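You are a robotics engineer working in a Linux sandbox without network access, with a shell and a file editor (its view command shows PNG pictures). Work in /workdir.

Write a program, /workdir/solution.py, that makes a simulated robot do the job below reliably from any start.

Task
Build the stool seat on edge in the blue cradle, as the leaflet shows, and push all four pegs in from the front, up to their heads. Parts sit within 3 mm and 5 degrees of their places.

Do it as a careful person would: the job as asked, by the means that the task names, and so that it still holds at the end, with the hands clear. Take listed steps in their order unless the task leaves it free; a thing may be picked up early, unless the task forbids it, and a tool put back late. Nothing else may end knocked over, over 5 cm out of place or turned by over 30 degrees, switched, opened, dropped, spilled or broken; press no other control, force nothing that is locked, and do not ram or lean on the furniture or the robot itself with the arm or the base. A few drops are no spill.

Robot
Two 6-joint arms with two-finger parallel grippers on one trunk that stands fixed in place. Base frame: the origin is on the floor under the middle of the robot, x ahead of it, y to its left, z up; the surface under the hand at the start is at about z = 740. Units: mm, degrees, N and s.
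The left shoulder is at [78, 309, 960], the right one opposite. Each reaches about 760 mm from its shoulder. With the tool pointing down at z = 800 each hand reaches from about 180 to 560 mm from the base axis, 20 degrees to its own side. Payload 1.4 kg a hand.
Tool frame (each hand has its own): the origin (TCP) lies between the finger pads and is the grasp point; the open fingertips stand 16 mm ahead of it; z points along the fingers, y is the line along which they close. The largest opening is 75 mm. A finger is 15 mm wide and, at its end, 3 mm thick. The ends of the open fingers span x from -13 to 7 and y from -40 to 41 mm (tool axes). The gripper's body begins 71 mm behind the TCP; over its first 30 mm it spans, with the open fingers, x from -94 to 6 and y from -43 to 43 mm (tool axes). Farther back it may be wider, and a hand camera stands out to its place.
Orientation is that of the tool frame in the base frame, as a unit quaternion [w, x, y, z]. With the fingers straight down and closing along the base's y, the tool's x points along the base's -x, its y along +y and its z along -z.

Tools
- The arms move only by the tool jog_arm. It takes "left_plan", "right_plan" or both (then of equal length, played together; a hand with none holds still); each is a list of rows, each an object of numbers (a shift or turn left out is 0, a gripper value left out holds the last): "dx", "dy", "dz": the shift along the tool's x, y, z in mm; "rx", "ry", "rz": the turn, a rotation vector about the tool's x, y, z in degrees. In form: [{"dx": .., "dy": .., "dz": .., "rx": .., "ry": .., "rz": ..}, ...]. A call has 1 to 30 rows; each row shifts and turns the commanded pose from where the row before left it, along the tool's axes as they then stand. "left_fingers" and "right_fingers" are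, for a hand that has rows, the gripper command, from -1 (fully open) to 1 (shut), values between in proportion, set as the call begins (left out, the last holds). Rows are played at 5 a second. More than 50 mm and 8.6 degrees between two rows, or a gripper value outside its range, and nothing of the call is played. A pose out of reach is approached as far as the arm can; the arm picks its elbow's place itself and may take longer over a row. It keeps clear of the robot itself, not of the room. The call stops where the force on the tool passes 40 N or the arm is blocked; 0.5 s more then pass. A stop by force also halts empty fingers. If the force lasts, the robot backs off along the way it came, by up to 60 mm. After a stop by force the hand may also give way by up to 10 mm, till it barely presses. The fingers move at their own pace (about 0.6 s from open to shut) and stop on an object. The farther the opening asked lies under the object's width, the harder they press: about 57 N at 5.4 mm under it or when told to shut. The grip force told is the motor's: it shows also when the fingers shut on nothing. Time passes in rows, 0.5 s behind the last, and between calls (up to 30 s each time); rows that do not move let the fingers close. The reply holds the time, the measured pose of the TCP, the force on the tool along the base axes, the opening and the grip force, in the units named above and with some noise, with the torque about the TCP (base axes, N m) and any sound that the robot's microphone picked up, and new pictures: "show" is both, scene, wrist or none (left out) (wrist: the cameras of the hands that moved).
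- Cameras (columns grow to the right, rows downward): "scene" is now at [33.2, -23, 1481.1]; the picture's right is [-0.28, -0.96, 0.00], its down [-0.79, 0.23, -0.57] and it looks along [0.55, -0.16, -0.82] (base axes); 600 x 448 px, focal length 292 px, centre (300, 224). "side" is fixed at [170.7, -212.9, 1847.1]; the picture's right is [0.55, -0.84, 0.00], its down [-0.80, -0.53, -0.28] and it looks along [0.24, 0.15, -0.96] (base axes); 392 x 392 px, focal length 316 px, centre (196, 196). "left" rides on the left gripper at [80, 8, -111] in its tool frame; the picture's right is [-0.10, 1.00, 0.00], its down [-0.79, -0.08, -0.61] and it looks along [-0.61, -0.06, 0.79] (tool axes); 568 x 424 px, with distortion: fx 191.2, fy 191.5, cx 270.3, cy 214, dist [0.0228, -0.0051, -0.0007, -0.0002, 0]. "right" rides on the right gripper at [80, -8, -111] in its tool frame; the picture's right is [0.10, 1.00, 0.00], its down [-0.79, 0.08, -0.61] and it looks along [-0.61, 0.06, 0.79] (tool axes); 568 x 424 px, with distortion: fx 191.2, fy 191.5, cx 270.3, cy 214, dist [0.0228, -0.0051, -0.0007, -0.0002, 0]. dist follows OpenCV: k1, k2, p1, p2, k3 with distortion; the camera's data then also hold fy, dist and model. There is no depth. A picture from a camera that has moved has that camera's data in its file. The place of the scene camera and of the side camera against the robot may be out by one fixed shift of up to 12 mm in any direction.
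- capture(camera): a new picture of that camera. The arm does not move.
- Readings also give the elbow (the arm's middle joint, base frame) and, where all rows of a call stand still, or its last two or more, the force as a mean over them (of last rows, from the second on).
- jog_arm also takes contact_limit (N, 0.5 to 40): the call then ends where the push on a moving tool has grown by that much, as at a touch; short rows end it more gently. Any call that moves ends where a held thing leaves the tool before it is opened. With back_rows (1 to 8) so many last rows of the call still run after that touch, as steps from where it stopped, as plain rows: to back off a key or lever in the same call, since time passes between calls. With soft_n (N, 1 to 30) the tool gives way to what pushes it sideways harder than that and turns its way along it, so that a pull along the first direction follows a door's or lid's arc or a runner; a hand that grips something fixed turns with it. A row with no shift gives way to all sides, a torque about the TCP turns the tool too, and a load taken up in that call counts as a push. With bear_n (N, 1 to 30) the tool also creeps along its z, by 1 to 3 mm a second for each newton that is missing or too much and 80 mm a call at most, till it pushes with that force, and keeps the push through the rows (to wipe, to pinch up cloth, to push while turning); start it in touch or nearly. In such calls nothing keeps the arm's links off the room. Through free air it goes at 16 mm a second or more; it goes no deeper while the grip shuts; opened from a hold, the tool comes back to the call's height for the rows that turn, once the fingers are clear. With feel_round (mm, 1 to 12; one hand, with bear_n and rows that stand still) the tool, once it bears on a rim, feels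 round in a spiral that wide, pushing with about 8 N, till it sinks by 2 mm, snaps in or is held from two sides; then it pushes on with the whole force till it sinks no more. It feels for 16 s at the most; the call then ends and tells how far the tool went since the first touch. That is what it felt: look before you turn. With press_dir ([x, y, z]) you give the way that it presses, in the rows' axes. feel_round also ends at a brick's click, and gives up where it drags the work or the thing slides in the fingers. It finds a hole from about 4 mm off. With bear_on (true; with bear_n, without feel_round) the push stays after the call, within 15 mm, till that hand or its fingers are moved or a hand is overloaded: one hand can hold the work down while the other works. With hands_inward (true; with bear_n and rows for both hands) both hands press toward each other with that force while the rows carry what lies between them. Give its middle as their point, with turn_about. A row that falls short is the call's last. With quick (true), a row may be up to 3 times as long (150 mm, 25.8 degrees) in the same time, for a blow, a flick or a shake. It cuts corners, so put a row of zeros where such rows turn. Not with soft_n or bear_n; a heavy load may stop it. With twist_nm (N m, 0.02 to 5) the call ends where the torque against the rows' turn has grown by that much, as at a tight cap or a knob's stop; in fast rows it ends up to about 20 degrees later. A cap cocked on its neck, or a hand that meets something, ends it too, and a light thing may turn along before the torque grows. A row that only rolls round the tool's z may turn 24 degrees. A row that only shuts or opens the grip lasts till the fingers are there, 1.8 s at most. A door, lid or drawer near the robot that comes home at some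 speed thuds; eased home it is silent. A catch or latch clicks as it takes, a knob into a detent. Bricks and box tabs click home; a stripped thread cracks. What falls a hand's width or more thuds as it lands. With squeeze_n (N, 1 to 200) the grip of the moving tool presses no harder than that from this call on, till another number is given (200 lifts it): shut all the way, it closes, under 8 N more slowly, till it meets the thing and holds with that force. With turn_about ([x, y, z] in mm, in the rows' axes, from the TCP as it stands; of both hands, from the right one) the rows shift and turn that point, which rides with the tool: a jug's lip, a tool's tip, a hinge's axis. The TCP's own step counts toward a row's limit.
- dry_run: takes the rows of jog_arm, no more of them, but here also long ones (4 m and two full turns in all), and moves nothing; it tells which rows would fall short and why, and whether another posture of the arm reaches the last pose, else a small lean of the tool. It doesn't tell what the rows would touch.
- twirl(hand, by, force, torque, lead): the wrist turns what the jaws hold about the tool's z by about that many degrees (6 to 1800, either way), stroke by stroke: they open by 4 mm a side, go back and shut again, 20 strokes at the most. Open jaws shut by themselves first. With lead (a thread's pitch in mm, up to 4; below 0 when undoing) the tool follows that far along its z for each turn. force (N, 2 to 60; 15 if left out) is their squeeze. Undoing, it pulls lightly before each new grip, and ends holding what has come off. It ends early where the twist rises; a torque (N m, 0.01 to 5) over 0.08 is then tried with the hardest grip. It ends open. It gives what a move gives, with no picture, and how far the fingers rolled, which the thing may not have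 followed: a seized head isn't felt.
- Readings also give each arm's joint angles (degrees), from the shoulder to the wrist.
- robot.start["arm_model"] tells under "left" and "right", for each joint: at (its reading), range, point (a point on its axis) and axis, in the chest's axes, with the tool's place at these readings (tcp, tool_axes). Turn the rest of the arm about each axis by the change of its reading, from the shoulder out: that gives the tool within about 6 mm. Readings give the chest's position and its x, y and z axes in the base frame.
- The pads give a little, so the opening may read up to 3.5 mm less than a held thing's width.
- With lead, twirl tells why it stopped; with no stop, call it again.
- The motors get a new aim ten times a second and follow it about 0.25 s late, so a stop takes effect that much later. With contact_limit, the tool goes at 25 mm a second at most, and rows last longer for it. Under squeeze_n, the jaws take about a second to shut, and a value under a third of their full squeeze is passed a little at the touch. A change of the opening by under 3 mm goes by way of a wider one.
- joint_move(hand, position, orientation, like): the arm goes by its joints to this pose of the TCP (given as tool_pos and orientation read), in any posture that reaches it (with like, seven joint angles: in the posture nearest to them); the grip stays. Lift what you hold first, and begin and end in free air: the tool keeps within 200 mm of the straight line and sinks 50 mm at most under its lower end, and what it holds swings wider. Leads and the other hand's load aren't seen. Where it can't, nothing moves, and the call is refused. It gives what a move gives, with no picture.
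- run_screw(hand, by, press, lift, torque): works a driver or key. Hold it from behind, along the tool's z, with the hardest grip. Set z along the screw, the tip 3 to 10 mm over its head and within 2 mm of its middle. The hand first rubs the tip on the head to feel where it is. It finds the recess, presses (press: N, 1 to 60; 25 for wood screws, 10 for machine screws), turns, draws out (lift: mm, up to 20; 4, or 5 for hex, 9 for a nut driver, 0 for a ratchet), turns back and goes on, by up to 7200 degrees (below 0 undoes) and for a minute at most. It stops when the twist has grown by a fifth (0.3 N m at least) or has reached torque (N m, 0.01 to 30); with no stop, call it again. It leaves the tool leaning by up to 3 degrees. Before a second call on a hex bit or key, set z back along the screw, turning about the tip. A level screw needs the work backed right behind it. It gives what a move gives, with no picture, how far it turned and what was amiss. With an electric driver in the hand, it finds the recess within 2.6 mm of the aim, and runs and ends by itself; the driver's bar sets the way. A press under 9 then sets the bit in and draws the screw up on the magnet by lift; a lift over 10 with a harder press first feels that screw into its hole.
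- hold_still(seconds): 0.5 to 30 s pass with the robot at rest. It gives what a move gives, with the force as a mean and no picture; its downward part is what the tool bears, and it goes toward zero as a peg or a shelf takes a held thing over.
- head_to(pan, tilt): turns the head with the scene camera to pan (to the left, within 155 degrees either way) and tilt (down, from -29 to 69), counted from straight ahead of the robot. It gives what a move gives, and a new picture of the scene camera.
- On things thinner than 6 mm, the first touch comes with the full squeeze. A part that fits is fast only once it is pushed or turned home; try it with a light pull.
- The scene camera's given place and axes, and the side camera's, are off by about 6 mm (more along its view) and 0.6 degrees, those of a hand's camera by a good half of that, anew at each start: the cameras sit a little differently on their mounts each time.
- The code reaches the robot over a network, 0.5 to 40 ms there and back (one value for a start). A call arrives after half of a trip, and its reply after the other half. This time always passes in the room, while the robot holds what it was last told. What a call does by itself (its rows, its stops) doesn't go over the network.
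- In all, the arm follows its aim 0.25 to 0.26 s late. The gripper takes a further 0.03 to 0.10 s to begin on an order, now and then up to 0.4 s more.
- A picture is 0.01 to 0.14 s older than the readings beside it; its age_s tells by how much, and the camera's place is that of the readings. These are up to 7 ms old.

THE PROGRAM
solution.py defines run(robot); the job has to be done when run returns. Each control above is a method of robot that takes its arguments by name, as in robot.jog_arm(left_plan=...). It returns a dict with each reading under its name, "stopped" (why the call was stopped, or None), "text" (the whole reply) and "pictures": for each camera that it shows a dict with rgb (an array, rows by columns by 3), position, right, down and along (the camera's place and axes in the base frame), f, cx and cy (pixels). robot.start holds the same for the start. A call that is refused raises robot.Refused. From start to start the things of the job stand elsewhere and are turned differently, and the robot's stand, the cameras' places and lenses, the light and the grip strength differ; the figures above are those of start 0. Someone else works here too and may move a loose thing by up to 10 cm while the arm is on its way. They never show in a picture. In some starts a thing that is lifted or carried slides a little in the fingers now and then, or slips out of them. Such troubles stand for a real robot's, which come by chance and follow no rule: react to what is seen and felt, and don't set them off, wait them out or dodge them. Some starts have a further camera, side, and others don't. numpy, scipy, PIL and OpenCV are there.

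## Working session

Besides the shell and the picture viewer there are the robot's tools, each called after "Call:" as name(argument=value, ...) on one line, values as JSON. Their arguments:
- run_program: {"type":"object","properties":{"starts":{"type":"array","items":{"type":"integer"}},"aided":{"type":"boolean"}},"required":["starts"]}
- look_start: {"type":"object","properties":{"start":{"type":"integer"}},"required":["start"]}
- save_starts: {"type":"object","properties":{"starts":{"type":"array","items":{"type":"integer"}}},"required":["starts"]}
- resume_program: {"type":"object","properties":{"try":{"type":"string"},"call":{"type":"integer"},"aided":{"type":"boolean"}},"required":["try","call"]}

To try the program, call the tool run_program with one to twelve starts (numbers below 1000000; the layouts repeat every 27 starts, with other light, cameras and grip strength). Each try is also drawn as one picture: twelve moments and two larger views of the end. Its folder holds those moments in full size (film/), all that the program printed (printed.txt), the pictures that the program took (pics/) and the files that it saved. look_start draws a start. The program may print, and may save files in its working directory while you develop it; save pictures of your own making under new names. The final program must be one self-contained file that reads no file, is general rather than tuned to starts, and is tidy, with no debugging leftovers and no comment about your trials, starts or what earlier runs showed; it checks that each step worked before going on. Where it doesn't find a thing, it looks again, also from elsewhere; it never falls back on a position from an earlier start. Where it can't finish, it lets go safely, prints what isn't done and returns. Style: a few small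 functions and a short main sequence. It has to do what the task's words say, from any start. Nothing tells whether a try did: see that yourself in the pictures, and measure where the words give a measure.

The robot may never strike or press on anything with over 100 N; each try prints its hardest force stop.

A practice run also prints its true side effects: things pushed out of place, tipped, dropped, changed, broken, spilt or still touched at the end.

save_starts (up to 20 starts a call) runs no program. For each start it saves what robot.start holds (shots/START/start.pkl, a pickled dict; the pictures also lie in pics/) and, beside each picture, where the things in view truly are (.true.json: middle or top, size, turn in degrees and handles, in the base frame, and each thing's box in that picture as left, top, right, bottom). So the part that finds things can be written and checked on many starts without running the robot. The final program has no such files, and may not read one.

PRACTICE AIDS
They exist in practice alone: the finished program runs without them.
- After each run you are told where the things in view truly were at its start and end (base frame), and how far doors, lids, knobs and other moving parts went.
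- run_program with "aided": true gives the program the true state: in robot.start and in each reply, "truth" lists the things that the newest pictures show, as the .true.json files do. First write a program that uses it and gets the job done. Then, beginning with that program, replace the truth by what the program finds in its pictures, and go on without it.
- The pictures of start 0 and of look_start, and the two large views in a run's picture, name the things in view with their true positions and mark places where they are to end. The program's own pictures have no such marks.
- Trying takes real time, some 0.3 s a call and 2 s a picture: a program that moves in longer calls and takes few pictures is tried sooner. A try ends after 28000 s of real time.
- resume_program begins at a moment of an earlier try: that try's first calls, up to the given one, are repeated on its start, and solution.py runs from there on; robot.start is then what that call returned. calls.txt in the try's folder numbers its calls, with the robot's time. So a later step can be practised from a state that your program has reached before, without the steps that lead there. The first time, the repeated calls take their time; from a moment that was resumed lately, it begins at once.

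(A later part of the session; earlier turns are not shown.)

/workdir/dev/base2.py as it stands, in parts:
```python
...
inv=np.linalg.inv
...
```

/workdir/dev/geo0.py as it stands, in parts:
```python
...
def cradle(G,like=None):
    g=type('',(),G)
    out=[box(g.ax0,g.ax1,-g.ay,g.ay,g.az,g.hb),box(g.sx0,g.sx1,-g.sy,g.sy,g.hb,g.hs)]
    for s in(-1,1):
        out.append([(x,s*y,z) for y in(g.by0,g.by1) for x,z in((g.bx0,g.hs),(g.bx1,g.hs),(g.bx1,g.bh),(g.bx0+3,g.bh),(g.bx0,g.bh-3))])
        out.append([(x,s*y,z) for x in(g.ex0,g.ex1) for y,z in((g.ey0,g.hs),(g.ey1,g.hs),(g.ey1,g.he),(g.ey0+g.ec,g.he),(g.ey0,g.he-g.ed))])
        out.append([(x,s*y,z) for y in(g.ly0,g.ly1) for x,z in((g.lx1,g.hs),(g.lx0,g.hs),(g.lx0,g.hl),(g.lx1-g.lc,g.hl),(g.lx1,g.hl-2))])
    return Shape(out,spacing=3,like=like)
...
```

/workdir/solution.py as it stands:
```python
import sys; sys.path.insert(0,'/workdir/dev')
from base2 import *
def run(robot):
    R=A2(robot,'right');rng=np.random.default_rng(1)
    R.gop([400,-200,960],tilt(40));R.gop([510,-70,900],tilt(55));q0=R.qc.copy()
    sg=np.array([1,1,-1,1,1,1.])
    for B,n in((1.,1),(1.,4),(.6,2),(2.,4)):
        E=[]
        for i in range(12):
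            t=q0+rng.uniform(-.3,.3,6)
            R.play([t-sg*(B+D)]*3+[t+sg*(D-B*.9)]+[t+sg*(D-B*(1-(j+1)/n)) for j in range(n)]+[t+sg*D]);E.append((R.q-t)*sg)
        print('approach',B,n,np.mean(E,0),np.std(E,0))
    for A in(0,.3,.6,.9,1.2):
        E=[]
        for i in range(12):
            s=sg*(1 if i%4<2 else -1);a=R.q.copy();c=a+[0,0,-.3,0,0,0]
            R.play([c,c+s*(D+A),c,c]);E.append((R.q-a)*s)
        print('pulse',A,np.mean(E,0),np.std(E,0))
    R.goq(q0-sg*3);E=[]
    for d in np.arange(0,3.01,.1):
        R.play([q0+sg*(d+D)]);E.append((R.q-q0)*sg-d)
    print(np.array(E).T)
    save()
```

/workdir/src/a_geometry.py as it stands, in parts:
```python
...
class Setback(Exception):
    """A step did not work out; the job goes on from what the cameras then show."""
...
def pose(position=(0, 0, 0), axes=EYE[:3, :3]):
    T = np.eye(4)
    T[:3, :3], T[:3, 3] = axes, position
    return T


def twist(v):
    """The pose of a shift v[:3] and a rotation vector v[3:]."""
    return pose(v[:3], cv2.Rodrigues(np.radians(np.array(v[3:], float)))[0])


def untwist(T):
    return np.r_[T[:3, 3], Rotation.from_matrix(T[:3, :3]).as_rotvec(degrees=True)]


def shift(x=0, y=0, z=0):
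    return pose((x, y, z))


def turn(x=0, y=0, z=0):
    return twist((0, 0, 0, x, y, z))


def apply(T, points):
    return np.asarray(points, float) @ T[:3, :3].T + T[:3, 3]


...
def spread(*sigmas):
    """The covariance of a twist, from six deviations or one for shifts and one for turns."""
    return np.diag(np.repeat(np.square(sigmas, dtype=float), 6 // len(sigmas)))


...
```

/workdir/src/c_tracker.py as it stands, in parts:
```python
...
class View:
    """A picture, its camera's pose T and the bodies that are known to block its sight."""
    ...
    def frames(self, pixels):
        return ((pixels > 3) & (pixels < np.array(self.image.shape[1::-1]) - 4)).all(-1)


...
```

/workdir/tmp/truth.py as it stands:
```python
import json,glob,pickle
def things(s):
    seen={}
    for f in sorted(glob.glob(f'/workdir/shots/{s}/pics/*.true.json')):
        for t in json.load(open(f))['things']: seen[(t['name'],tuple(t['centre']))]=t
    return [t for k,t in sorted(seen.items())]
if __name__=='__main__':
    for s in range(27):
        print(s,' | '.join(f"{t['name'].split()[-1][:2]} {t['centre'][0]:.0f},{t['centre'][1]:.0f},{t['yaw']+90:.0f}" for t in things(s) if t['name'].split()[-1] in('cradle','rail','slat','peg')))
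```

```bash
cd /workdir/src
cat > d_arm.py <<'E'


# ---------------------------------------------------------------- the arms

OPEN = 75
DRAG = np.array([.45, 1.8, 1., 1.5, 1.05, .9])  # how far each joint trails its aim, to begin with
RUN_UP = .8  # a joint stops repeatably only after this much travel in one direction

# An arm's errors: per joint an offset, a backlash, a sag and a passing error; a shift of its base;
# a twist of its tool.
OFFSET, BACKLASH, SAG, PASSING, BASE, TOOL = (slice(a, b) for a, b in
                                              ((0, 6), (6, 12), (12, 18), (18, 24), (24, 27), (27, 33)))
ERROR_SIZES = np.r_[[2] * 6, [.25] * 6, [.7] * 6, [.1, .12, .12, .25, .25, .25], [8] * 3, [1] * 3, [.4] * 3]


def finger_points():
    points = []
    for z in (16, 11, 5, -2, -10, -20, -31, -43, -55, -68):
        x0, x1, thick = (np.interp(-z, -FINGER_SECTIONS[:, 0], column) for column in FINGER_SECTIONS.T[1:])
        points += [(x, y, z) for x in np.linspace(x0, x1, int((x1 - x0) / 11) + 2) for y in (0, thick)]
    return np.array(points)


# The hand as balls (x, y, z, radius): palm, motor and the camera's rod.
FINGER_POINTS = finger_points()
HAND_BALLS = np.array([(x, y, -86, 18) for x in (-80, -56, -32, -8) for y in (-30, -10, 10, 30)]
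                      + [(-44, 0, -120, 35), (-44, 0, -155, 38), (10, 0, -130, 14), (35, 0, -130, 14),
                         (60, 0, -125, 14)])


class Arm:
    """One arm. Joint angles q and poses are true ones, as far as its errors have been learned."""

    def __init__(self, robot, name):
        self.robot, self.name = robot, name
        start, model = robot.start, robot.start['arm_model'][name]
        chest = pose(start['chest position'], Rotation.from_matrix(np.transpose(start['chest axes'])).as_matrix())
        self.used = np.diff(model['range'])[:, 0] > 0
        self.zero, self.limits, pivots, axes = (np.array(model[key])[self.used] for key in ('at', 'range', 'point', 'axis'))
        self.pivots, self.axes = apply(chest, pivots), axes @ chest[:3, :3].T / norm(axes, axis=1)[:, None]
        self.screws = np.zeros((6, 4, 4))
        self.screws[:, :3, :3] = np.cross(np.eye(3), self.axes[:, None])
        self.screws[:, :3, 3] = np.cross(self.pivots, self.axes)
        self.rest = chest @ pose(model['tcp'], Rotation.from_matrix(np.transpose(model['tool_axes'])).as_matrix())
        self.errors, self.cov = np.zeros(len(ERROR_SIZES)), np.diag(ERROR_SIZES ** 2)
        self.side, self.bias, self.drag = np.zeros(6), np.zeros(6), DRAG.copy()
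        self.read(start)
        self.aim = self.reading.copy()
        self.mount = inv(self.chain(self.reading)[0]) @ View(start['pictures'][name]).T
        self.held, self.grip, self.grip_cov = None, EYE, None

    def chain(self, q):
        """The tool's pose, the joints' pivots, and the tool's twist (own axes) per degree of each joint."""
        angles = np.radians(q - self.zero)[:, None, None]
        turns = EYE + np.sin(angles) * self.screws + (1 - np.cos(angles)) * (self.screws @ self.screws)
        links = np.array(list(itertools.accumulate(turns, np.matmul)))
        T = links[-1] @ self.rest
        pivots = (links[:, :3, :3] @ self.pivots[..., None])[..., 0] + links[:, :3, 3]
        axes = (links[:, :3, :3] @ self.axes[..., None])[..., 0] @ T[:3, :3]
        return T, pivots, np.hstack([np.radians(np.cross(axes, (T[:3, 3] - pivots) @ T[:3, :3])), axes]).T

    def invert(self, goal, q):
        """The joint angles nearest to q for that pose of the bare chain, and by how much they miss it."""
        scale = np.array([1, 1, 1, 3, 3, 3])
        for _ in range(25):
            T, _, J = self.chain(q)
            step = inv(T) @ goal
            miss = np.r_[step[:3, 3], np.degrees(cv2.Rodrigues(step[:3, :3])[0][:, 0])] * scale
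            J = J * scale[:, None]
            change = solve(J.T @ J + .01 * np.eye(6), J.T @ miss)
            before, q = q, np.clip(q + change / max(1, np.abs(change).max() / 25), *self.limits.T)
            if np.abs(q - before).max() < 1e-3:
                break
        return q, norm(miss)

    def read(self, reply):
        w, *xyz = reply[self.name + '_orientation']
        T = pose(reply[self.name + '_tool_pos'], Rotation.from_quat([*xyz, w]).as_matrix())
        self.reading = self.invert(T, np.array(reply[self.name + '_joint angles'])[self.used])[0]
        self.width = reply[self.name + '_width']

    def error_terms(self, q):
        """The matrix that turns the error parameters into errors of the joint angles."""
        T, _, J = self.chain(q)
        load = T[2, :3] @ (J[:3] + np.radians(np.cross(J[3:].T, [-40, 0, -90])).T) / 5
        return np.hstack([np.eye(6), np.diag(self.side), np.diag(load), np.eye(6), np.zeros((6, 9))])

    @property
    def q(self):
        return self.reading + self.error_terms(self.reading) @ self.errors

    def place(self, q):
        return shift(*self.errors[BASE]) @ self.chain(q)[0] @ twist(self.errors[TOOL])

    @property
    def T(self):
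        return self.place(self.q)

    def reach(self, T, near=None):
        """The joint angles for a pose of the tool, or None where it is out of reach."""
        goal = shift(*-self.errors[BASE]) @ T @ inv(twist(self.errors[TOOL]))
        if near is None:
            wrist, rest = (apply(P, (-44, 0, -170)) - self.pivots[0] for P in (goal, self.rest))
            swing = np.degrees(np.arctan2(wrist[1], wrist[0]) - np.arctan2(rest[1], rest[0]))
            near = np.r_[self.zero[0] + swing * self.axes[0, 2], 20, 80, 20, 90, 0]
        q, miss = self.invert(goal, near)
        return q if miss < .3 and self.leeway(q) > 0 else None

    def leeway(self, q):
        """How far the joints are from the ends of their useful ranges."""
        return min((q - self.limits[:, 0]).min(), (self.limits[:, 1] - q).min(), self.limits[2, 1] - 8 - q[2]) - 4

    def sensitivity(self):
        """The tool's twist per unit of each error parameter."""
        T, _, J = self.chain(self.q)
        H = J @ self.error_terms(self.reading)
        H[:3, BASE], H[:, TOOL] = T[:3, :3].T, np.eye(6)
        return H

    def doubt(self):
        H = self.sensitivity()
        return H @ self.cov @ H.T

    def calibrate(self, fit):
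        """Takes in a fit of fixed things that was made in the tool's frame with self.doubt()."""
        doubt = self.doubt()
        gain = self.cov @ self.sensitivity().T @ inv(doubt)
        self.errors += gain @ untwist(inv(twist(fit.twist)))
        self.cov -= gain @ (doubt - fit.cov) @ gain.T

    def forget(self, share):
        """Lets the passing errors fade by that share."""
        keep = np.ones(len(self.errors))
        keep[PASSING] = 1 - share
        self.errors *= keep
        self.cov = self.cov * keep * keep[:, None] + np.diag((1 - keep ** 2) * ERROR_SIZES ** 2)

    def balls(self, q, width=None, load=True):
        """The arm from the elbow on, its hand and its load as balls."""
        T, pivots = self.place(q), self.chain(q)[1] + self.errors[BASE]
        half = (self.width if width is None else width) / 2
        points = [(FINGER_POINTS + (0, half, 0)) * (1, s, 1) for s in SIDES]
        if load and self.held:
            points.append(apply(self.grip, self.held.shape.points[::5]))
        points = np.vstack(points)
        hand = np.vstack([np.c_[points, np.zeros(len(points))], HAND_BALLS, [*self.mount[:3, 3] + (3, 0, -6), 20]])
        links = np.vstack([np.linspace(pivots[2], pivots[3], 6), pivots[4]])
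        return np.vstack([np.c_[apply(T, hand[:, :3]), hand[:, 3]], np.c_[links, [50] * len(links)]])

    def play(self, aims, **options):
        """Sends the motors through these joint aims. Tells whether all of it was played."""
        poses, rows = [self.chain(self.aim)[0]], []
        for a, b in zip([self.aim, *aims], aims):
            step = untwist(inv(poses[-1]) @ self.chain(b)[0])
            count = int(max(norm(step[:3]) / 45, norm(step[3:]) / 7.5)) + 1
            poses += [self.chain(q)[0] for q in np.linspace(a, b, count + 1)[1:]]
        for a, b in zip(poses, poses[1:]):
            rows.append(dict(zip(('dx', 'dy', 'dz', 'rx', 'ry', 'rz'), untwist(inv(a) @ b).tolist())))
        for first in range(0, len(rows), 30):
            reply = self.robot.jog_arm(**{self.name + '_plan': rows[first:first + 30]}, **options)
            self.read(reply)
            if reply['stopped'] or any('out of reach' in key for key in reply):
                self.aim, self.bias, self.side = self.reading.copy(), np.zeros(6), np.zeros(6)
                print('!! short', reply['stopped'], [k for k in reply if 'reach' in k])  #dbg
                return False
        self.aim = aims[-1]
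        return True

    def follow(self, path, free=True, push=0):
        """Moves through true joint angles, leading each joint by its drag. In free air that is learned."""
        aims, last, run = [], self.q, np.zeros(6)
        for q in path:
            side = np.where(np.abs(q - last) > .05, np.sign(q - last), self.side)
            run = np.where(side == self.side, run, 0) + np.abs(q - last)
            self.side, last = side, q
            aims.append(q - self.error_terms(q) @ self.errors + self.bias + side * self.drag)
        travel = np.abs(path[-1] - self.q).max()
        done = self.play(aims + [aims[-1] + push])
        if done and free:
            surprise = np.clip(self.aim - self.reading - self.bias - self.side * self.drag, -1.5, 1.5) * (run > .6)
            self.bias += .45 * surprise
            self.drag += .2 * surprise * self.side
        self.forget(min(1, (.15 if free else .6) + travel / 20))
        return done

    def line(self, goal, step=12):
        """The joint path that takes the tool straight to the goal."""
        start, path = self.T, [self.q]
        change = untwist(inv(start) @ goal)
        count = int(max(norm(change[:3]) / step, norm(change[3:]) / 4)) + 1
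        for k in range(count):
            path.append(self.reach(start @ twist(change * (k + 1) / count), path[-1]))
            if path[-1] is None:
                raise Setback(f'the {self.name} hand does not reach far enough')
        return path[1:]

    def slide(self, offset, **options):
        return self.follow(self.line(shift(*offset) @ self.T), **options)

    def settle(self, goal, way, back=8):
        """Stops exactly at the goal, each joint arriving as it would go on along the way."""
        start = self.line(shift(*-back * way) @ goal)
        end = self.reach(goal, start[-1])
        if end is None:
            raise Setback(f'the {self.name} hand does not reach far enough')
        step = end - start[-1]
        side = np.where((np.abs(step) > .1) | (self.side == 0), np.copysign(1, step), self.side)
        run_up = np.linspace(end - side * np.maximum(np.abs(step), RUN_UP), end, 5)
        return self.follow([*start[:-1], run_up[0], run_up[0], *run_up])

    def fingers(self, width):
        self.play([self.aim] * 4, **{self.name + '_fingers': float(np.clip(1 - 2 * width / OPEN, -1, 1))})
E
cat > e_bench.py <<'E'


# ---------------------------------------------------------------- what stands on the bench

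BOARD = 9  # the parts boards' height over the table


class Part:
    """A thing with its pose T in the world and that pose's covariance in its own axes."""

    def __init__(self, shape, T, cov=spread(8, 4)):
        self.shape, self.T, self.cov = shape, T, cov

    @property
    def body(self):
        return self.shape, self.T


class Bench:
    """The robot and all that is known of its workplace."""

    def __init__(self, robot):
        self.robot = robot
        self.arms = [Arm(robot, name) for name in ('left', 'right')]
        self.cradle, self.loose, self.built, self.sockets = None, [], {}, []

    def other(self, arm):
        return self.arms[arm is self.arms[0]]

    def standing(self, *but):
        """The bodies of all things that stand on the bench."""
        parts = [self.cradle, *self.loose, *self.built.values(), *self.sockets]
        return [part.body for part in parts if part not in but]

    def view(self, arm):
        """A new picture from a hand's camera; the arm is calibrated on the fixed things in it."""
        reply = self.robot.capture(camera=arm.name)
        arm.read(reply)
        view = View(reply['pictures'][arm.name])
        fixed = [self.cradle, *self.built.values()]
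        self.mount_view(arm, view)
        others = self.standing(*fixed) + self.loads()
        view.fit = Fit(view, [part.body for part in fixed], arm.T, arm.doubt(), others)
        if view.fit.weight > 40 and view.fit.quality > .5:
            arm.calibrate(view.fit)
            self.mount_view(arm, view)
        return view

    def mount_view(self, arm, view):
        view.T = arm.T @ arm.mount
        view.blockers = [body for a in self.arms for T in [a.T] for body in
                         [(PALM, T), *((finger, T @ shift(y=s * a.width / 2)) for s, finger in zip(SIDES, FINGERS))]]

    def loads(self, but=None):
        return [(arm.held.shape, arm.T @ arm.grip) for arm in self.arms if arm.held and arm is not but]

    def refit(self, view, part, cov, T=None):
        """Updates a part's pose from a view, if it shows there about where it is expected."""
        T = part.T if T is None else T
        fit = Fit(view, [(part.shape, T)], T, cov, self.standing(part) + self.loads())
        if fit.weight > 8 and fit.quality > .45:
            part.T, part.cov = fit.move @ T, fit.cov
            return True
        return False


class Room:
    """The obstacles for one arm at one moment."""

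    def __init__(self, bench, arm, more=(), floor=BOARD, but=()):
        self.arm, self.cradle = arm, bench.cradle.T
        blocks = [(T, bounds) for shape, T in [*bench.standing(*but), *more] for bounds in shape.bounds]
        blocks += [(self.cradle, [(-2000, -2000, -500), (2000, 2000, floor)]),  # the table
                   (self.cradle, [(175, -230, 0), (900, 230, 290)]),  # the leaflet
                   (self.cradle, [(340, -2000, 0), (900, 2000, 2000)]),  # the wall
                   (EYE, [(-200, -400, 840), (140, 400, 930)]), (EYE, [(-200, -90, 840), (70, 90, 1600)])]  # the trunk
        self.frames = np.array([inv(T @ shift(*np.mean(bounds, 0))) for T, bounds in blocks])
        self.halves = np.array([np.ptp(bounds, axis=0) / 2 for _, bounds in blocks])
        other = bench.other(arm)
        self.balls = coarse(other.balls(other.q))

    def clearance(self, q, width=None, load=True):
        balls = self.arm.balls(q, width, load)
        local = np.abs(self.frames[:, :3, :3] @ balls[:, :3].T + self.frames[:, :3, 3:]) - self.halves[..., None]
        gaps = norm(local.clip(0), axis=1) + local.max(1).clip(None, 0) - balls[:, 3]
        balls = coarse(balls)
        apart = norm(balls[:, None, :3] - self.balls[:, :3], axis=2) - balls[:, 3:] - self.balls[:, 3]
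        return min(gaps.min(), apart.min() - 10)

    def steps(self, a, b, length):
        ends = [self.arm.place(q)[:3, 3] for q in (a, (a + b) / 2, b)]
        count = int(max(norm(np.diff(ends, axis=0), axis=1).sum() / length, np.abs(b - a).max() * 6 / length)) + 1
        return np.linspace(a, b, count + 1)[1:]

    def route(self, goal, margin=25):
        """A free joint path to the goal; it may be tighter than the margin only near its ends."""
        start = self.arm.q
        ends = [(self.arm.place(q)[:3, 3], self.clearance(q) - 2) for q in (start, goal)]

        def free(a, b):
            for q in RNG.permutation(self.steps(a, b, 18)):
                here = self.arm.place(q)[:3, 3]
                if self.clearance(q) < min(margin, *(gap + .2 * norm(here - end) for end, gap in ends)):
                    return False
            return True

        if free(start, goal):
            return self.steps(start, goal, 35)
        trees = [[[start]], [[goal]]]
        for attempt in range(600):
            via = start + (goal - start) * RNG.random() + RNG.normal(size=6) * min(40, 8 + attempt / 4) - (0, 8, 0, 0, 0, 0)
            if self.arm.leeway(via) < 0 or self.clearance(via) < margin:
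                continue
            legs = [next((path + [via] for path in tree[:1] + sorted(tree[1:], key=lambda p: norm(p[-1] - via))[:2]
                          if free(path[-1], via)), None) for tree in trees]
            if all(legs):
                path = legs[0] + legs[1][-2::-1]
                return np.vstack([self.steps(a, b, 35) for a, b in zip(path, path[1:])])
            for tree, leg in zip(trees, legs):
                tree += [leg] if leg else []
        raise Setback(f'no free way for the {self.arm.name} hand')


def coarse(balls):
    """Fewer balls that cover about the same."""
    points = balls[:, 3] == 0
    return np.vstack([balls[~points], balls[points][::7] + (0, 0, 0, 8)])


def travel(bench, arm, goal):
    """Takes the tool to a pose, round all obstacles."""
    q = arm.reach(goal)
    if q is None or not arm.follow(Room(bench, arm).route(q)):
        raise Setback(f'the {arm.name} hand did not get through')
E
cat > /workdir/dev/build.py <<'E'
import glob,sys
src=''.join(open(f).read() for f in sorted(glob.glob('/workdir/src/[a-y]_*.py')))
if len(sys.argv)>1 and sys.argv[1]=='final':
    src=''.join(l for l in src.splitlines(True) if not l.rstrip().endswith('#dbg'))
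    open('/workdir/solution.py','w').write(src)
else:
    open('/workdir/dev/lib.py','w').write(src)
    open('/workdir/solution.py','w').write(src+''.join('\n'+open('/workdir/dev/'+f+'.py').read() for f in sys.argv[1:]))
E
cd /workdir; python3 dev/build.py; cat > tmp/reach.py <<'E'
import sys,pickle,time; sys.path[:0]=['dev','tmp']
from lib import *
np.set_printoptions(suppress=True,precision=0,linewidth=170)
class R: start=pickle.load(open('shots/0/start.pkl','rb'))
b=Bench(R);L,Rt=b.arms
print(L.reading,np.abs(L.T-pose(R.start['left_tool_pos'])).max(0),L.mount.round(2))
def show(name,T,gs):
    for lab,g in gs:
        out=[]
        for a in b.arms:
            q=a.reach(T@g);out.append('-'.ljust(40) if q is None else f'{a.leeway(q):3.0f} {q}'.ljust(40))
        print(name,lab,*out)
t=time.time()
for C in(shift(507,-120,740),shift(557,-70,740),shift(507,80,740),shift(380,-337,740)@turn(z=-45)):
    print(C[:3,3])
    show('top',C@shift(0,0,234+35),[((s,l,o),turn(z=s)@shift(-o,0,4)@turn(y=180-l)) for s in(90,-90) for l,o in((15,0),(30,0),(45,0),(45,40),(60,0),(60,40))])
    for y in(-72,72):
        show('slat',C@shift(0,y,29+85),[((y,l),turn(y=180-l)) for l in(70,)])
        show('pegb',C@shift(-34,y,53),[((y,l),turn(y=180-l)) for l in(45,)])
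        show('pegt',C@shift(-34,y,243),[((y,l),turn(y=180-l)) for l in(45,)])
print(time.time()-t)
E
python3 tmp/reach.py
```

```text
[-26.   6.  94.  79.  90. -25.] [2. 0. 2. 0.] [[  -0.   -1.   -1.   81.]
 [   1.   -0.   -0.    8.]
 [   0.   -1.    1. -110.]
 [   0.    0.    0.    1.]]
[ 507. -120.  740.]
top (90, 15, 0) -                                        -                                       
top (90, 30, 0) -                                        -                                       
top (90, 45, 0) -                                        -                                       
top (90, 45, 40) -                                        -                                       
top (90, 60, 0) -                                         11 [  7.  39.  56.  73.  31. -75.]     
top (90, 60, 40) -                                          0 [  2.  41.  51.  84.  30. -85.]     
top (-90, 15, 0) -                                        -                                       
top (-90, 30, 0) -                                        -                                       
top (-90, 45, 0) -                                        -                                       
top (-90, 45, 40) -                                        -                                       
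top (-90, 60, 0) -                                        -                                       
top (-90, 60, 40)  34 [ 30.  50.  40.  49.  41. -41.]      -                                       
slat (-72, 70)  31 [ 58.  72.  43.  10. 143.  29.]       24 [ 19.  25. 139. -53. 108.   7.]     
pegb (-72, 45) -                                         34 [ 18.  27. 129. -20. 103.  13.]     
pegt (-72, 45) -                                         56 [ 18.   5. 107.  24. 103.  13.]     
slat (72, 70)  39 [ 49.  44.  99. -25. 135.  21.]       43 [ 40.  34. 120. -39. 127.  16.]     
pegb (72, 45)  53 [ 47.  49.  86.  11. 121.  37.]       54 [ 38.  37. 109.  -5. 116.  29.]     
pegt (72, 45)  36 [ 47.  38.  59.  48. 121.  37.]       50 [ 38.  21.  87.  34. 116.  29.]     
[557. -70. 740.]
top (90, 15, 0) -                                        -                                       
top (90, 30, 0) -                                        -                                       
top (90, 45, 0) -                                        -                                       
top (90, 45, 40) -                                        -                                       
top (90, 60, 0) -                                        -                                       
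top (90, 60, 40) -                                        -                                       
top (-90, 15, 0) -                                        -                                       
top (-90, 30, 0) -                                        -                                       
top (-90, 45, 0) -                                        -                                       
top (-90, 45, 40) -                                        -                                       
top (-90, 60, 0) -                                        -                                       
top (-90, 60, 40) -                                        -                                       
slat (-72, 70)  37 [ 51.  67.  54.  -1. 137.  23.]       40 [ 24.  34. 122. -44. 112.   9.]     
pegb (-72, 45) -                                         52 [ 23.  37. 111. -11. 106.  17.]     
pegt (-72, 45) -                                         56 [ 23.  19.  90.  28. 106.  17.]     
slat (72, 70)  47 [ 40.  45. 100. -29. 127.  16.]       47 [ 40.  45.  99. -28. 127.  16.]     
pegb (72, 45)  58 [ 38.  49.  86.   6. 116.  29.]       58 [ 39.  50.  85.   7. 116.  30.]     
pegt (72, 45)  41 [ 38.  38.  61.  43. 116.  29.]       40 [ 39.  39.  59.  44. 116.  30.]     
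[507.  80. 740.]
top (90, 15, 0) -                                        -                                       
top (90, 30, 0) -                                        -                                       
top (90, 45, 0) -                                        -                                       
top (90, 45, 40) -                                        -                                       
top (90, 60, 0) -                                         34 [ 30.  50.  40.  49.  41. -41.]     
top (90, 60, 40) -                                         33 [ 26.  44.  50.  49.  39. -46.]     
top (-90, 15, 0) -                                        -                                       
top (-90, 30, 0) -                                        -                                       
top (-90, 45, 0)   3 [ 17.  46.  37.  81.  47. -67.]      -                                       
top (-90, 45, 40) -                                        -                                       
top (-90, 60, 0)  20 [ 12.  38.  58.  64.  32. -66.]      -                                       
top (-90, 60, 40)  11 [  7.  39.  56.  73.  31. -75.]      -                                       
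slat (-72, 70)  44 [ 44.  38. 112. -33. 130.  18.]       42 [ 45.  40. 109. -31. 132.  19.]     
pegb (-72, 45)  56 [ 42.  42. 100.   1. 118.  32.]       55 [ 43.  44.  97.   4. 119.  34.]     
pegt (-72, 45)  45 [ 42.  27.  77.  39. 118.  32.]       43 [ 43.  30.  73.  41. 119.  34.]     
slat (72, 70)  28 [ 26.  27. 135. -50. 114.   9.]       33 [ 56.  61.  65.  -3. 141.  27.]     
pegb (72, 45)  38 [ 24.  29. 125. -17. 107.  18.]       35 [ 54.  72.  41.  37. 125.  44.]     
pegt (72, 45)  58 [ 24.   8. 103.  26. 107.  18.]      -                                       
[ 380. -337.  740.]
top (90, 15, 0) -                                          9 [ -7.   9.  87.  75.  78. -51.]     
top (90, 30, 0) -                                         19 [-13.   1.  97.  65.  65. -55.]     
top (90, 45, 0) -                                         28 [-21.  -5. 107.  56.  50. -58.]     
top (90, 45, 40) -                                         21 [-29.  -6. 108.  63.  47. -68.]     
top (90, 60, 0) -                                         28 [-28.  -9. 117.  44.  34. -58.]     
top (90, 60, 40) -                                         25 [-36.  -8. 115.  58.  31. -73.]     
top (-90, 15, 0) -                                        -                                       
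top (-90, 30, 0) -                                        -                                       
top (-90, 45, 0) -                                        -                                       
top (-90, 45, 40) -                                        -                                       
top (-90, 60, 0) -                                        -                                       
top (-90, 60, 40) -                                        -                                       
slat (-72, 70) -                                        -                                       
pegb (-72, 45) -                                        -                                       
pegt (-72, 45) -                                         30 [ -1. -30. 133.  41. 120.  34.]     
slat (72, 70)  51 [ 61.  63.  64. -16. 105.   6.]       21 [ 23.  17. 142. -26. 150.  40.]     
pegb (72, 45)  30 [ 60.  75.  36.  25. 101.  11.]       29 [ 19.  21. 134.   1. 130.  56.]     
pegt (72, 45) -                                         37 [ 19.   0. 109.  47. 130.  56.]     
0.21669864654541016
```

```bash
cd /workdir; python3 - <<'E'
import re
p='src/d_arm.py';s=open(p).read()
s=s.replace("return min((q - self.limits[:, 0]).min(), (self.limits[:, 1] - q).min(), self.limits[2, 1] - 8 - q[2]) - 4","return min((q - self.limits[:, 0]).min(), (self.limits[:, 1] - q).min()) - 2.5")
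open(p,'w').write(s)
E
python3 dev/build.py; cat > tmp/reach2.py <<'E'
import sys,pickle,time; sys.path[:0]=['dev','tmp']
from lib import *
np.set_printoptions(suppress=True,precision=0,linewidth=200)
class R: start=pickle.load(open('shots/0/start.pkl','rb'))
b=Bench(R);L,Rt=b.arms
def lee(a,T):
    best=None
    for j6 in(0,-90,90):
      for j5 in(50,130):
        q=a.reach(T,np.r_[15,30,60,50,j5,j6])
        if q is not None: return '%3.0f'%a.leeway(q)
    return '  .'
for C in(shift(507,-120,740),shift(507,-20,740),shift(557,-70,740),shift(507,80,740)):
    print(C[:3,3]); leans=list(range(-60,91,10));print(' '*16,' '.join('%3d'%l for l in leans))
    for a in b.arms:
      for s in(90,-90):
        for o in(-60,0,60):
          r=[lee(a,C@shift(0,0,234+32)@turn(z=s)@shift(-o,0,3)@turn(y=180-l)) for l in leans]
          if set(r)!={'  .'}: print(a.name.ljust(6),'%4d %4d'%(s,o),' '.join(r))
E
python3 tmp/reach2.py
```

```text
[ 507. -120.  740.]
                 -60 -50 -40 -30 -20 -10   0  10  20  30  40  50  60  70  80  90
left    -90  -60   .   .   .   .   .   .   .   .   .   .   .   .   .  24  33  31
left    -90    0   .   .   .   .   .   .   .   .   .   .   .   .   9  33  28  25
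left    -90   60   .   .   .   .   .   .   .   .   .   .   .   .  36  28  22  19
right    90  -60   .   .   .   .   .   .   .   .   .   .   .  14  26  19  10   5
right    90    0   .   .   .   .   .   .   .   .   .   .   .   7  14  16   6   .
right   -90  -60   3   3   1   .   .   .   .   .   .   .   .   .   .   .   .   .
right   -90    0  20  14   9   2   .   .   .   .   .   .   .   .   .   .   .   .
right   -90   60   7   9   9   5   .   .   .   .   .   .   .   .   .   .   .   .
[507. -20. 740.]
                 -60 -50 -40 -30 -20 -10   0  10  20  30  40  50  60  70  80  90
left     90  -60   3   6   6   5   .   .   .   .   .   .   .   .   .   .   .   .
left    -90  -60   .   .   .   .   .   .   .   .   .   .   .   .  37  30  24  21
left    -90    0   .   .   .   .   .   .   .   .   .   .   .  15  33  25  18  14
left    -90   60   .   .   .   .   .   .   .   .   .   .   .  15  30  20  12   7
right    90  -60   .   .   .   .   .   .   .   .   .   .   .   .  34  26  20  17
right    90    0   .   .   .   .   .   .   .   .   .   .   .  16  31  22  14  10
right    90   60   .   .   .   .   .   .   .   .   .   .   .  12  23  18   8   2
right   -90  -60  12  13  12   4   .   .   .   .   .   .   .   .   .   .   .   .
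right   -90    0   .   2   3   3   .   .   .   .   .   .   .   .   .   .   .   .
[557. -70. 740.]
                 -60 -50 -40 -30 -20 -10   0  10  20  30  40  50  60  70  80  90
left    -90  -60   .   .   .   .   .   .   .   .   .   .   .   .   .   .  26  23
left    -90    0   .   .   .   .   .   .   .   .   .   .   .   .   .  27  21  18
left    -90   60   .   .   .   .   .   .   .   .   .   .   .   .   .  23  15  12
right    90  -60   .   .   .   .   .   .   .   .   .   .   .   .   .  21  14   9
right    90    0   .   .   .   .   .   .   .   .   .   .   .   .   .  18   9   3
right    90   60   .   .   .   .   .   .   .   .   .   .   .   .   .   .   6   .
right   -90  -60   3   .   .   .   .   .   .   .   .   .   .   .   .   .   .   .
right   -90    0  11   7   .   .   .   .   .   .   .   .   .   .   .   .   .   .
right   -90   60   .   3   .   .   .   .   .   .   .   .   .   .   .   .   .   .
[507.  80. 740.]
                 -60 -50 -40 -30 -20 -10   0  10  20  30  40  50  60  70  80  90
left     90  -60  14  11   6   1   .   .   .   .   .   .   .   .   .   .   .   .
left     90    0  12  13  12   4   .   .   .   .   .   .   .   .   .   .   .   .
left     90   60   .   2   3   3   .   .   .   .   .   .   .   .   .   .   .   .
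left    -90  -60   .   .   .   .   .   .   .   .   .   .   .  16  31  22  14  10
left    -90    0   .   .   .   .   .   .   .   .   .   .   .  12  23  18   8   2
left    -90   60   .   .   .   .   .   .   .   .   .   .   .   3   8  12   6   .
right    90  -60   .   .   .   .   .   .   .   .   .   .   .   .   .  34  29  27
right    90    0   .   .   .   .   .   .   .   .   .   .   .   .  37  30  24  21
right    90   60   .   .   .   .   .   .   .   .   .   .   .  15  33  25  18  14
```

```bash
cd /workdir/src
cat > g_grasps.py <<'E'


# ---------------------------------------------------------------- choosing grasps

class Grasp:
    """A pose T of the tool in a part's axes, the width it holds and how little it is liked."""

    def __init__(self, T, width, cost):
        self.T, self.width, self.cost = T, width, cost


def leaning(back, up, lean):
    """The tool at a point of the x-z plane, closing along y, its fingers leaning from down toward +x."""
    return shift(-back, 0, up) @ turn(y=180 - lean)


GRASPS = {
    RAIL: [Grasp(side @ leaning(back, 21 - width / 2 - max(lean - 40, 0) / 10 if width > 24 else 5 - max(lean - 40, 0) / 10, lean), width,
                 abs(lean - 20) / 30 + abs(back - 5) / 30 + (width > 24))
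           for side, width in ((turn(z=90), 24), (turn(y=90) @ turn(z=90), 30))
           for lean in (-20, 0, 20, 35, 48, 60, 70) for back in (-55, -20, 0, 20, 55)],
    SLAT: [Grasp(leaning(back, up - 109, lean), 54, abs(lean - 68) / 10 + abs(up - 86) / 20 + abs(back - 4) / 5)
           for lean, up in ((68, 86), (63, 84), (68, 96), (74, 98)) for back in (4, 8, 12.5)],
    PEG: [Grasp(leaning(22, up, lean), 14, abs(lean - 45) / 8) for lean, up in ((45, 9.5), (38, 10.5), (52, 8.5))],
}


def way_in(part_T, grasp, shape):
    """The direction in which the open hand comes up to a part."""
    if shape is SLAT and abs(part_T[2, 2]) > .7:
        return (part_T @ grasp.T)[:3, 2]
    return -UP


def strain(room, T, offsets, width):
    """How awkward the tool's pose T is, together with these shifts of it; infinite where it can't be."""
    q, worst = None, 0
    for offset in [np.zeros(3), *offsets]:
        q = room.arm.reach(shift(*offset) @ T, q)
        gap = -1 if q is None else room.clearance(q, width, load=False)
        if gap < 0:
            return np.inf
        worst = max(worst, max(0, 25 - room.arm.leeway(q)) / 10 + max(0, 45 - q[2]) / 20 + max(0, 3 - gap) / 3)
    return worst


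def least(options):
    """The cheapest of some (cost, ...) options, or None if all are impossible."""
    best = min(options, key=lambda option: option[0], default=None)
    return best if best and best[0] < np.inf else None


def picks(bench, part, arm, grasps):
    """For each grasp that can pick the part up: its strain and the fitting one of the part's like poses."""
    foot = apply(inv(bench.cradle.T) @ part.T, part.shape.points)[:, 2].min()
    room = Room(bench, arm, floor=min(BOARD, foot), alone=True)
    found = {grasp: least((strain(room, T @ grasp.T, (-60 * way_in(T, grasp, part.shape), 45 * UP), gape(grasp)), T)
                          for T in part.T @ SYMMETRIES[part.shape] if (T @ grasp.T)[2, 2] < -.15) for grasp in grasps}
    return {grasp: best for grasp, best in found.items() if best}


def placings(bench, joint, arm):
    """For each grasp that can put a part into the joint: its strain and the part's pose there."""
    seat = joint.seat(bench)
    room = Room(bench, arm, more=[(joint.shape, seat)], floor=0, alone=True)
    back = -(joint.depth + 12) * joint.way(bench)
    found = {grasp: least((strain(room, seat @ S @ grasp.T, [back], grasp.width + 6), S)
                          for S in SYMMETRIES[joint.shape] if (seat @ S @ grasp.T)[2, 2] < -.15)
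             for grasp in GRASPS[joint.shape]}
    return {grasp: best for grasp, best in found.items() if best}


def gape(grasp):
    return min(OPEN, grasp.width + 26)


def meeting(bench, shape, giver, gives, taker, takes):
    """The best (cost, giver's grasp, taker's grasp, the part's pose, its like pose) for a hand-over."""
    options = []
    rooms = [Room(bench, arm, alone=True) for arm in (giver, taker)]
    pairs = [(gives[give] + takes[take], give, take, S) for give in gives for take in takes for S in SYMMETRIES[shape]
             if hands_apart(giver, give.T, gape(give), taker, S @ take.T, gape(take))]
    for cost, give, take, S in sorted(pairs, key=lambda pair: pair[0])[:12]:
        for _ in range(40):
            pointing = turn(z=RNG.uniform(10, 70) * np.sign(-giver.pivots[0, 1])) @ turn(y=RNG.uniform(100, 170))
            T = shift(*RNG.uniform((330, -90, 960), (430, 90, 1100))) @ pointing @ turn(z=RNG.uniform(-120, 120)) @ inv(give.T)
            total = cost + strain(rooms[1], T @ S @ take.T, [-60 * (T @ S @ take.T)[:3, 2]], gape(take))
            if total < np.inf:
                options.append((total + strain(rooms[0], T @ give.T, [-50 * (T @ give.T)[:3, 2]], gape(give)), give, take, T, S))
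    return least(options)


def hands_apart(a, A, width_a, b, B, width_b):
    """Whether two hands at these poses keep clear of each other."""
    one, two = a.hand_balls(width_a, A)[:, None], b.hand_balls(width_b, B)
    return (norm(one[..., :3] - two[:, :3], axis=2) - one[..., 3] - two[:, 3]).min() > 12
E
python3 - <<'E'
p='/workdir/src/d_arm.py';s=open(p).read()
a=s.index("    def balls(self, q");b=s.index("    def play(")
s=s[:a]+'''    def hand_balls(self, width, T, fine=False):
        """The hand at pose T as balls (x, y, z, radius)."""
        points = np.vstack([(FINGER_POINTS + (0, width / 2, 0)) * (1, s, 1) for s in SIDES])
        fingers = with_radius(points, 0) if fine else with_radius(points[::5], 6)
        balls = np.vstack([fingers, HAND_BALLS, [*self.mount[:3, 3] + (3, 0, -6), 20]])
        return np.c_[apply(T, balls[:, :3]), balls[:, 3]]

    def balls(self, q, width=None, load=True, fine=False):
        """The arm from the elbow on, its hand and its load as balls."""
        T, pivots = self.place(q), self.chain(q)[1] + self.errors[BASE]
        balls = [self.hand_balls(self.width if width is None else width, T, fine),
                 with_radius(np.vstack([np.linspace(pivots[2], pivots[3], 6), pivots[4]]), 48)]
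        if load and self.held:
            balls.append(with_radius(apply(T @ self.grip, self.held.shape.points[::5 if fine else 20]), 0))
        return np.vstack(balls)

'''+s[b:]
s=s.replace('''class Arm:
''','''def with_radius(points, radius):
    return np.c_[points, np.full(len(points), radius)]


class Arm:
''')
open(p,'w').write(s)
p='/workdir/src/e_bench.py';s=open(p).read()
s=s.replace("def __init__(self, bench, arm, more=(), floor=BOARD, but=()):","def __init__(self, bench, arm, more=(), floor=BOARD, but=(), alone=False):")
s=s.replace("self.balls = coarse(other.balls(other.q))","self.balls = None if alone else other.balls(other.q, load=other.held not in but)")
s=s.replace("balls = self.arm.balls(q, width, load)\n","balls = self.arm.balls(q, width, load, fine=True)\n")
s=s.replace("        balls = coarse(balls)\n","        if self.balls is None:\n            return gaps.min()\n        balls = self.arm.balls(q, width, load)\n")
a=s.index("def coarse(");b=s.index("def travel(");s=s[:a]+s[b:]
open(p,'w').write(s)
E
cat > f_joints.py <<'E'


# ---------------------------------------------------------------- the stool

class Joint:
    """Where a part goes: its pose in its host, the way it is pushed in, how deep, and its leading points."""

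    def __init__(self, name, shape, host, T, axis, depth, tips, play):
        self.name, self.shape, self.host, self.T = name, shape, host, T
        self.axis, self.depth, self.tips, self.play = np.array(axis, float), depth, tips, play

    def seat(self, bench):
        return (bench.built[self.host] if self.host else bench.cradle).T @ self.T

    def way(self, bench):
        return self.seat(bench)[:3, :3] @ self.axis

    def offset(self, bench, T):
        """How far a part at T still has to go in, and how far its leading points are off to the side."""
        off = apply(inv(self.seat(bench)) @ T, self.tips) - self.tips
        togo = -off @ self.axis
        return togo.mean(), np.abs(off + togo[:, None] * self.axis).max()


RAIL_TIPS = np.array([(0, -PITCH - 15, -15), (0, PITCH + 15, -15)])
BOTTOM = Joint('bottom rail', RAIL, None, shift(.7, 0, 44), -UP, 27, RAIL_TIPS, 1.8)
SLATS = [Joint(f'{name} slat', SLAT, BOTTOM, shift(0, y, 95), -UP, 29, np.array([(0, -15, -109), (0, 15, -109)]), 1.)
         for name, y in (('middle', 0), ('right', -PITCH), ('left', PITCH))]
TOP = Joint('top rail', RAIL, SLATS[0], shift(0, 0, 95), -UP, 29, RAIL_TIPS, 1.)
PEGS = [Joint(f'{name} peg of the {rail.name}', PEG, rail, shift(-11.3, y, 0), (1, 0, 0), 23.2, np.array([(22.5, 0, 0)]), 1.)
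        for rail in (BOTTOM, TOP) for name, y in (('right', -PITCH), ('left', PITCH))]
JOINTS = [BOTTOM, *SLATS, TOP, *PEGS]
E
cd /workdir; python3 dev/build.py; cat > dev/fake.py <<'E'
import sys,pickle,time; sys.path[:0]=['/workdir/dev','/workdir/tmp']
from lib import *
from truth import things
np.set_printoptions(suppress=True,precision=1,linewidth=200)
CR={8:(507,-20),9:(557,-70),10:(507,-70),11:(507,30),15:(507,80),16:(507,-70),17:(507,-20),18:(507,-20),19:(507,-70),21:(507,80),22:(557,30),26:(507,80)}
def true_parts(s):
    out=[];cr=None
    for t in things(s):
        k=t['name'].split()[-1];T=shift(*t['centre'])@turn(z=t['yaw']+90)
        if k=='cradle': cr=shift(0,0,-30)@T
        if k=='rail': out.append(Part(RAIL,T@turn(y=90*(t['tilt']>45))))
        if k=='slat': out.append(Part(SLAT,T))
        if k=='peg': out.append(Part(PEG,T))
    return Part(CRADLE,cr if cr is not None else shift(*CR[s],740)),out
def fake(s):
    class R: start=pickle.load(open(f'/workdir/shots/{s}/start.pkl','rb'))
    b=Bench(R);b.cradle,b.loose=true_parts(s);b.sockets=[Part(SOCKET,p.T) for p in b.loose if p.shape is SLAT]
    return b
E
cat > tmp/plan.py <<'E'
import sys; sys.path[:0]=['dev']
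from fake import *
def gd(g): 
    z=g.T[:3,2];return f'{g.T[:3,3]}/{g.width}/{np.degrees(np.arccos(np.clip(-z[2] if g.width!=30 else -z[0],-1,1))):.0f}'
for s in map(int,sys.argv[1:]):
    b=fake(s);print('start',s,b.cradle.T[:2,3])
    for j in JOINTS:
        t=time.time();opts=[];P={a:placings(b,j,a) for a in b.arms}
        parts=sorted([p for p in b.loose if p.shape is j.shape],key=lambda p:(inv(b.cradle.T)@p.T)[0,3])
        for p in parts:
            for a in b.arms:
                for g,(c,T) in picks(b,p,a,P[a]).items(): opts.append((c+P[a][g][0]+g.cost,p,a,g))
        o=least(opts)
        if o: print(' ',j.name,round(o[0],1),o[2].name,gd(o[3]),o[1].T[:2,3],round(time.time()-t,1));p=o[1]
        else:
            print(' ',j.name,'no direct; placings',{a.name:len(P[a]) for a in b.arms});p=parts[0]
            for a in b.arms:
                gives={g:c+g.cost for g,(c,T) in picks(b,p,a,GRASPS[j.shape]).items()};takes={g:c+g.cost for g,(c,S) in P[b.other(a)].items()}
                m=meeting(b,j.shape,a,gives,b.other(a),takes)
                if m: print('     giver',a.name,round(m[0],1),gd(m[1]),gd(m[2]),m[3][:3,3],round(time.time()-t,1))
        b.loose.remove(p);b.built[j]=Part(j.shape,j.seat(b))
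E
python3 tmp/plan.py 0 9 4 3
```

```text
start 0 [ 507. -120.]
  bottom rail 0.2 right [0. 0. 5.]/24/20 [ 489. -402.] 0.4
  middle slat 1.7 right [ -4.   0. -23.]/54/68 [456. 206.] 0.4
  right slat 1.3 left [ -8.   0. -23.]/54/68 [535. 198.] 0.3
  left slat 0.8 left [ -8.   0. -23.]/54/68 [615. 191.] 0.2
  top rail 3.7 right [0.  0.  4.2]/24/48 [ 477. -496.] 0.4
  right peg of the bottom rail 0.7 right [-22.    0.    9.5]/14/45 [ 531. -327.] 0.0
  left peg of the bottom rail 0.7 left [-22.    0.    9.5]/14/45 [575.  84.] 0.0
  right peg of the top rail 0.7 right [-22.    0.    9.5]/14/45 [476.  93.] 0.0
  left peg of the top rail 0.8 right [-22.    0.    9.5]/14/45 [ 431. -338.] 0.0
start 9 [557. -70.]
  bottom rail 0.8 right [0. 0. 5.]/24/35 [ 507. -410.] 0.4
  middle slat 2.0 left [ -4.   0. -23.]/54/68 [460. 286.] 0.4
  right slat 1.0 left [ -4.   0. -23.]/54/68 [540. 279.] 0.3
  left slat 0.8 left [ -8.   0. -23.]/54/68 [619. 273.] 0.2
  top rail no direct; placings {'left': 3, 'right': 2}
     giver right 4.3 [ -0. -20.   5.]/24/20 [ -0. -55.   2.]/24/70 [ 427.2   70.1 1074.9] 2.0
  right peg of the bottom rail 0.7 right [-22.    0.    9.5]/14/45 [ 558. -272.] 0.1
  left peg of the bottom rail 0.7 left [-22.    0.    9.5]/14/45 [481. 174.] 0.0
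  right peg of the top rail 0.7 right [-22.    0.    9.5]/14/45 [ 458. -272.] 0.0
  left peg of the top rail 0.7 left [-22.    0.    9.5]/14/45 [580. 165.] 0.0
start 4 [507.  80.]
  bottom rail 1.2 right [ -0. -20.   5.]/24/35 [ 498. -315.] 0.4
  middle slat 2.4 left [ -4.   0. -23.]/54/68 [397. 434.] 0.4
  right slat 1.7 left [ -4.   0. -23.]/54/68 [476. 441.] 0.3
  left slat 0.9 left [ -8.   0. -23.]/54/68 [556. 448.] 0.2
  top rail no direct; placings {'left': 8, 'right': 6}
     giver right 4.5 [ -0. -55.   5.]/24/20 [ -0. -20.   3.]/24/60 [ 409.5   -8.9 1002.5] 2.0
  right peg of the bottom rail 0.7 left [-22.    0.    9.5]/14/45 [536. 336.] 0.1
  left peg of the bottom rail 0.7 left [-22.    0.    9.5]/14/45 [ 479. -135.] 0.0
  right peg of the top rail 0.7 right [-22.    0.    9.5]/14/45 [ 578. -141.] 0.0
  left peg of the top rail 0.8 left [-22.    0.    9.5]/14/45 [436. 327.] 0.0
start 3 [ 380. -337.]
  bottom rail 0.2 right [0. 0. 5.]/24/20 [ 116. -720.] 0.3
  middle slat 0.0 left [ -4.   0. -23.]/54/68 [512. -15.] 0.4
  right slat 3.2 left [ -8.   0. -11.]/54/74 [569. -72.] 0.2
  left slat 0.8 left [ -8.   0. -23.]/54/68 [ 625. -128.] 0.2
  top rail 5.7 right [ 0. 55.  5.]/24/20 [ 355. -548.] 0.4
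  right peg of the bottom rail 2.8 right [-22.    0.    9.5]/14/45 [ 527. -185.] 0.0
  left peg of the bottom rail 0.7 right [-22.    0.    9.5]/14/45 [ 456. -114.] 0.0
  right peg of the top rail no direct; placings {'left': 0, 'right': 3}
  left peg of the top rail no direct; placings {'left': 0, 'right': 3}
```

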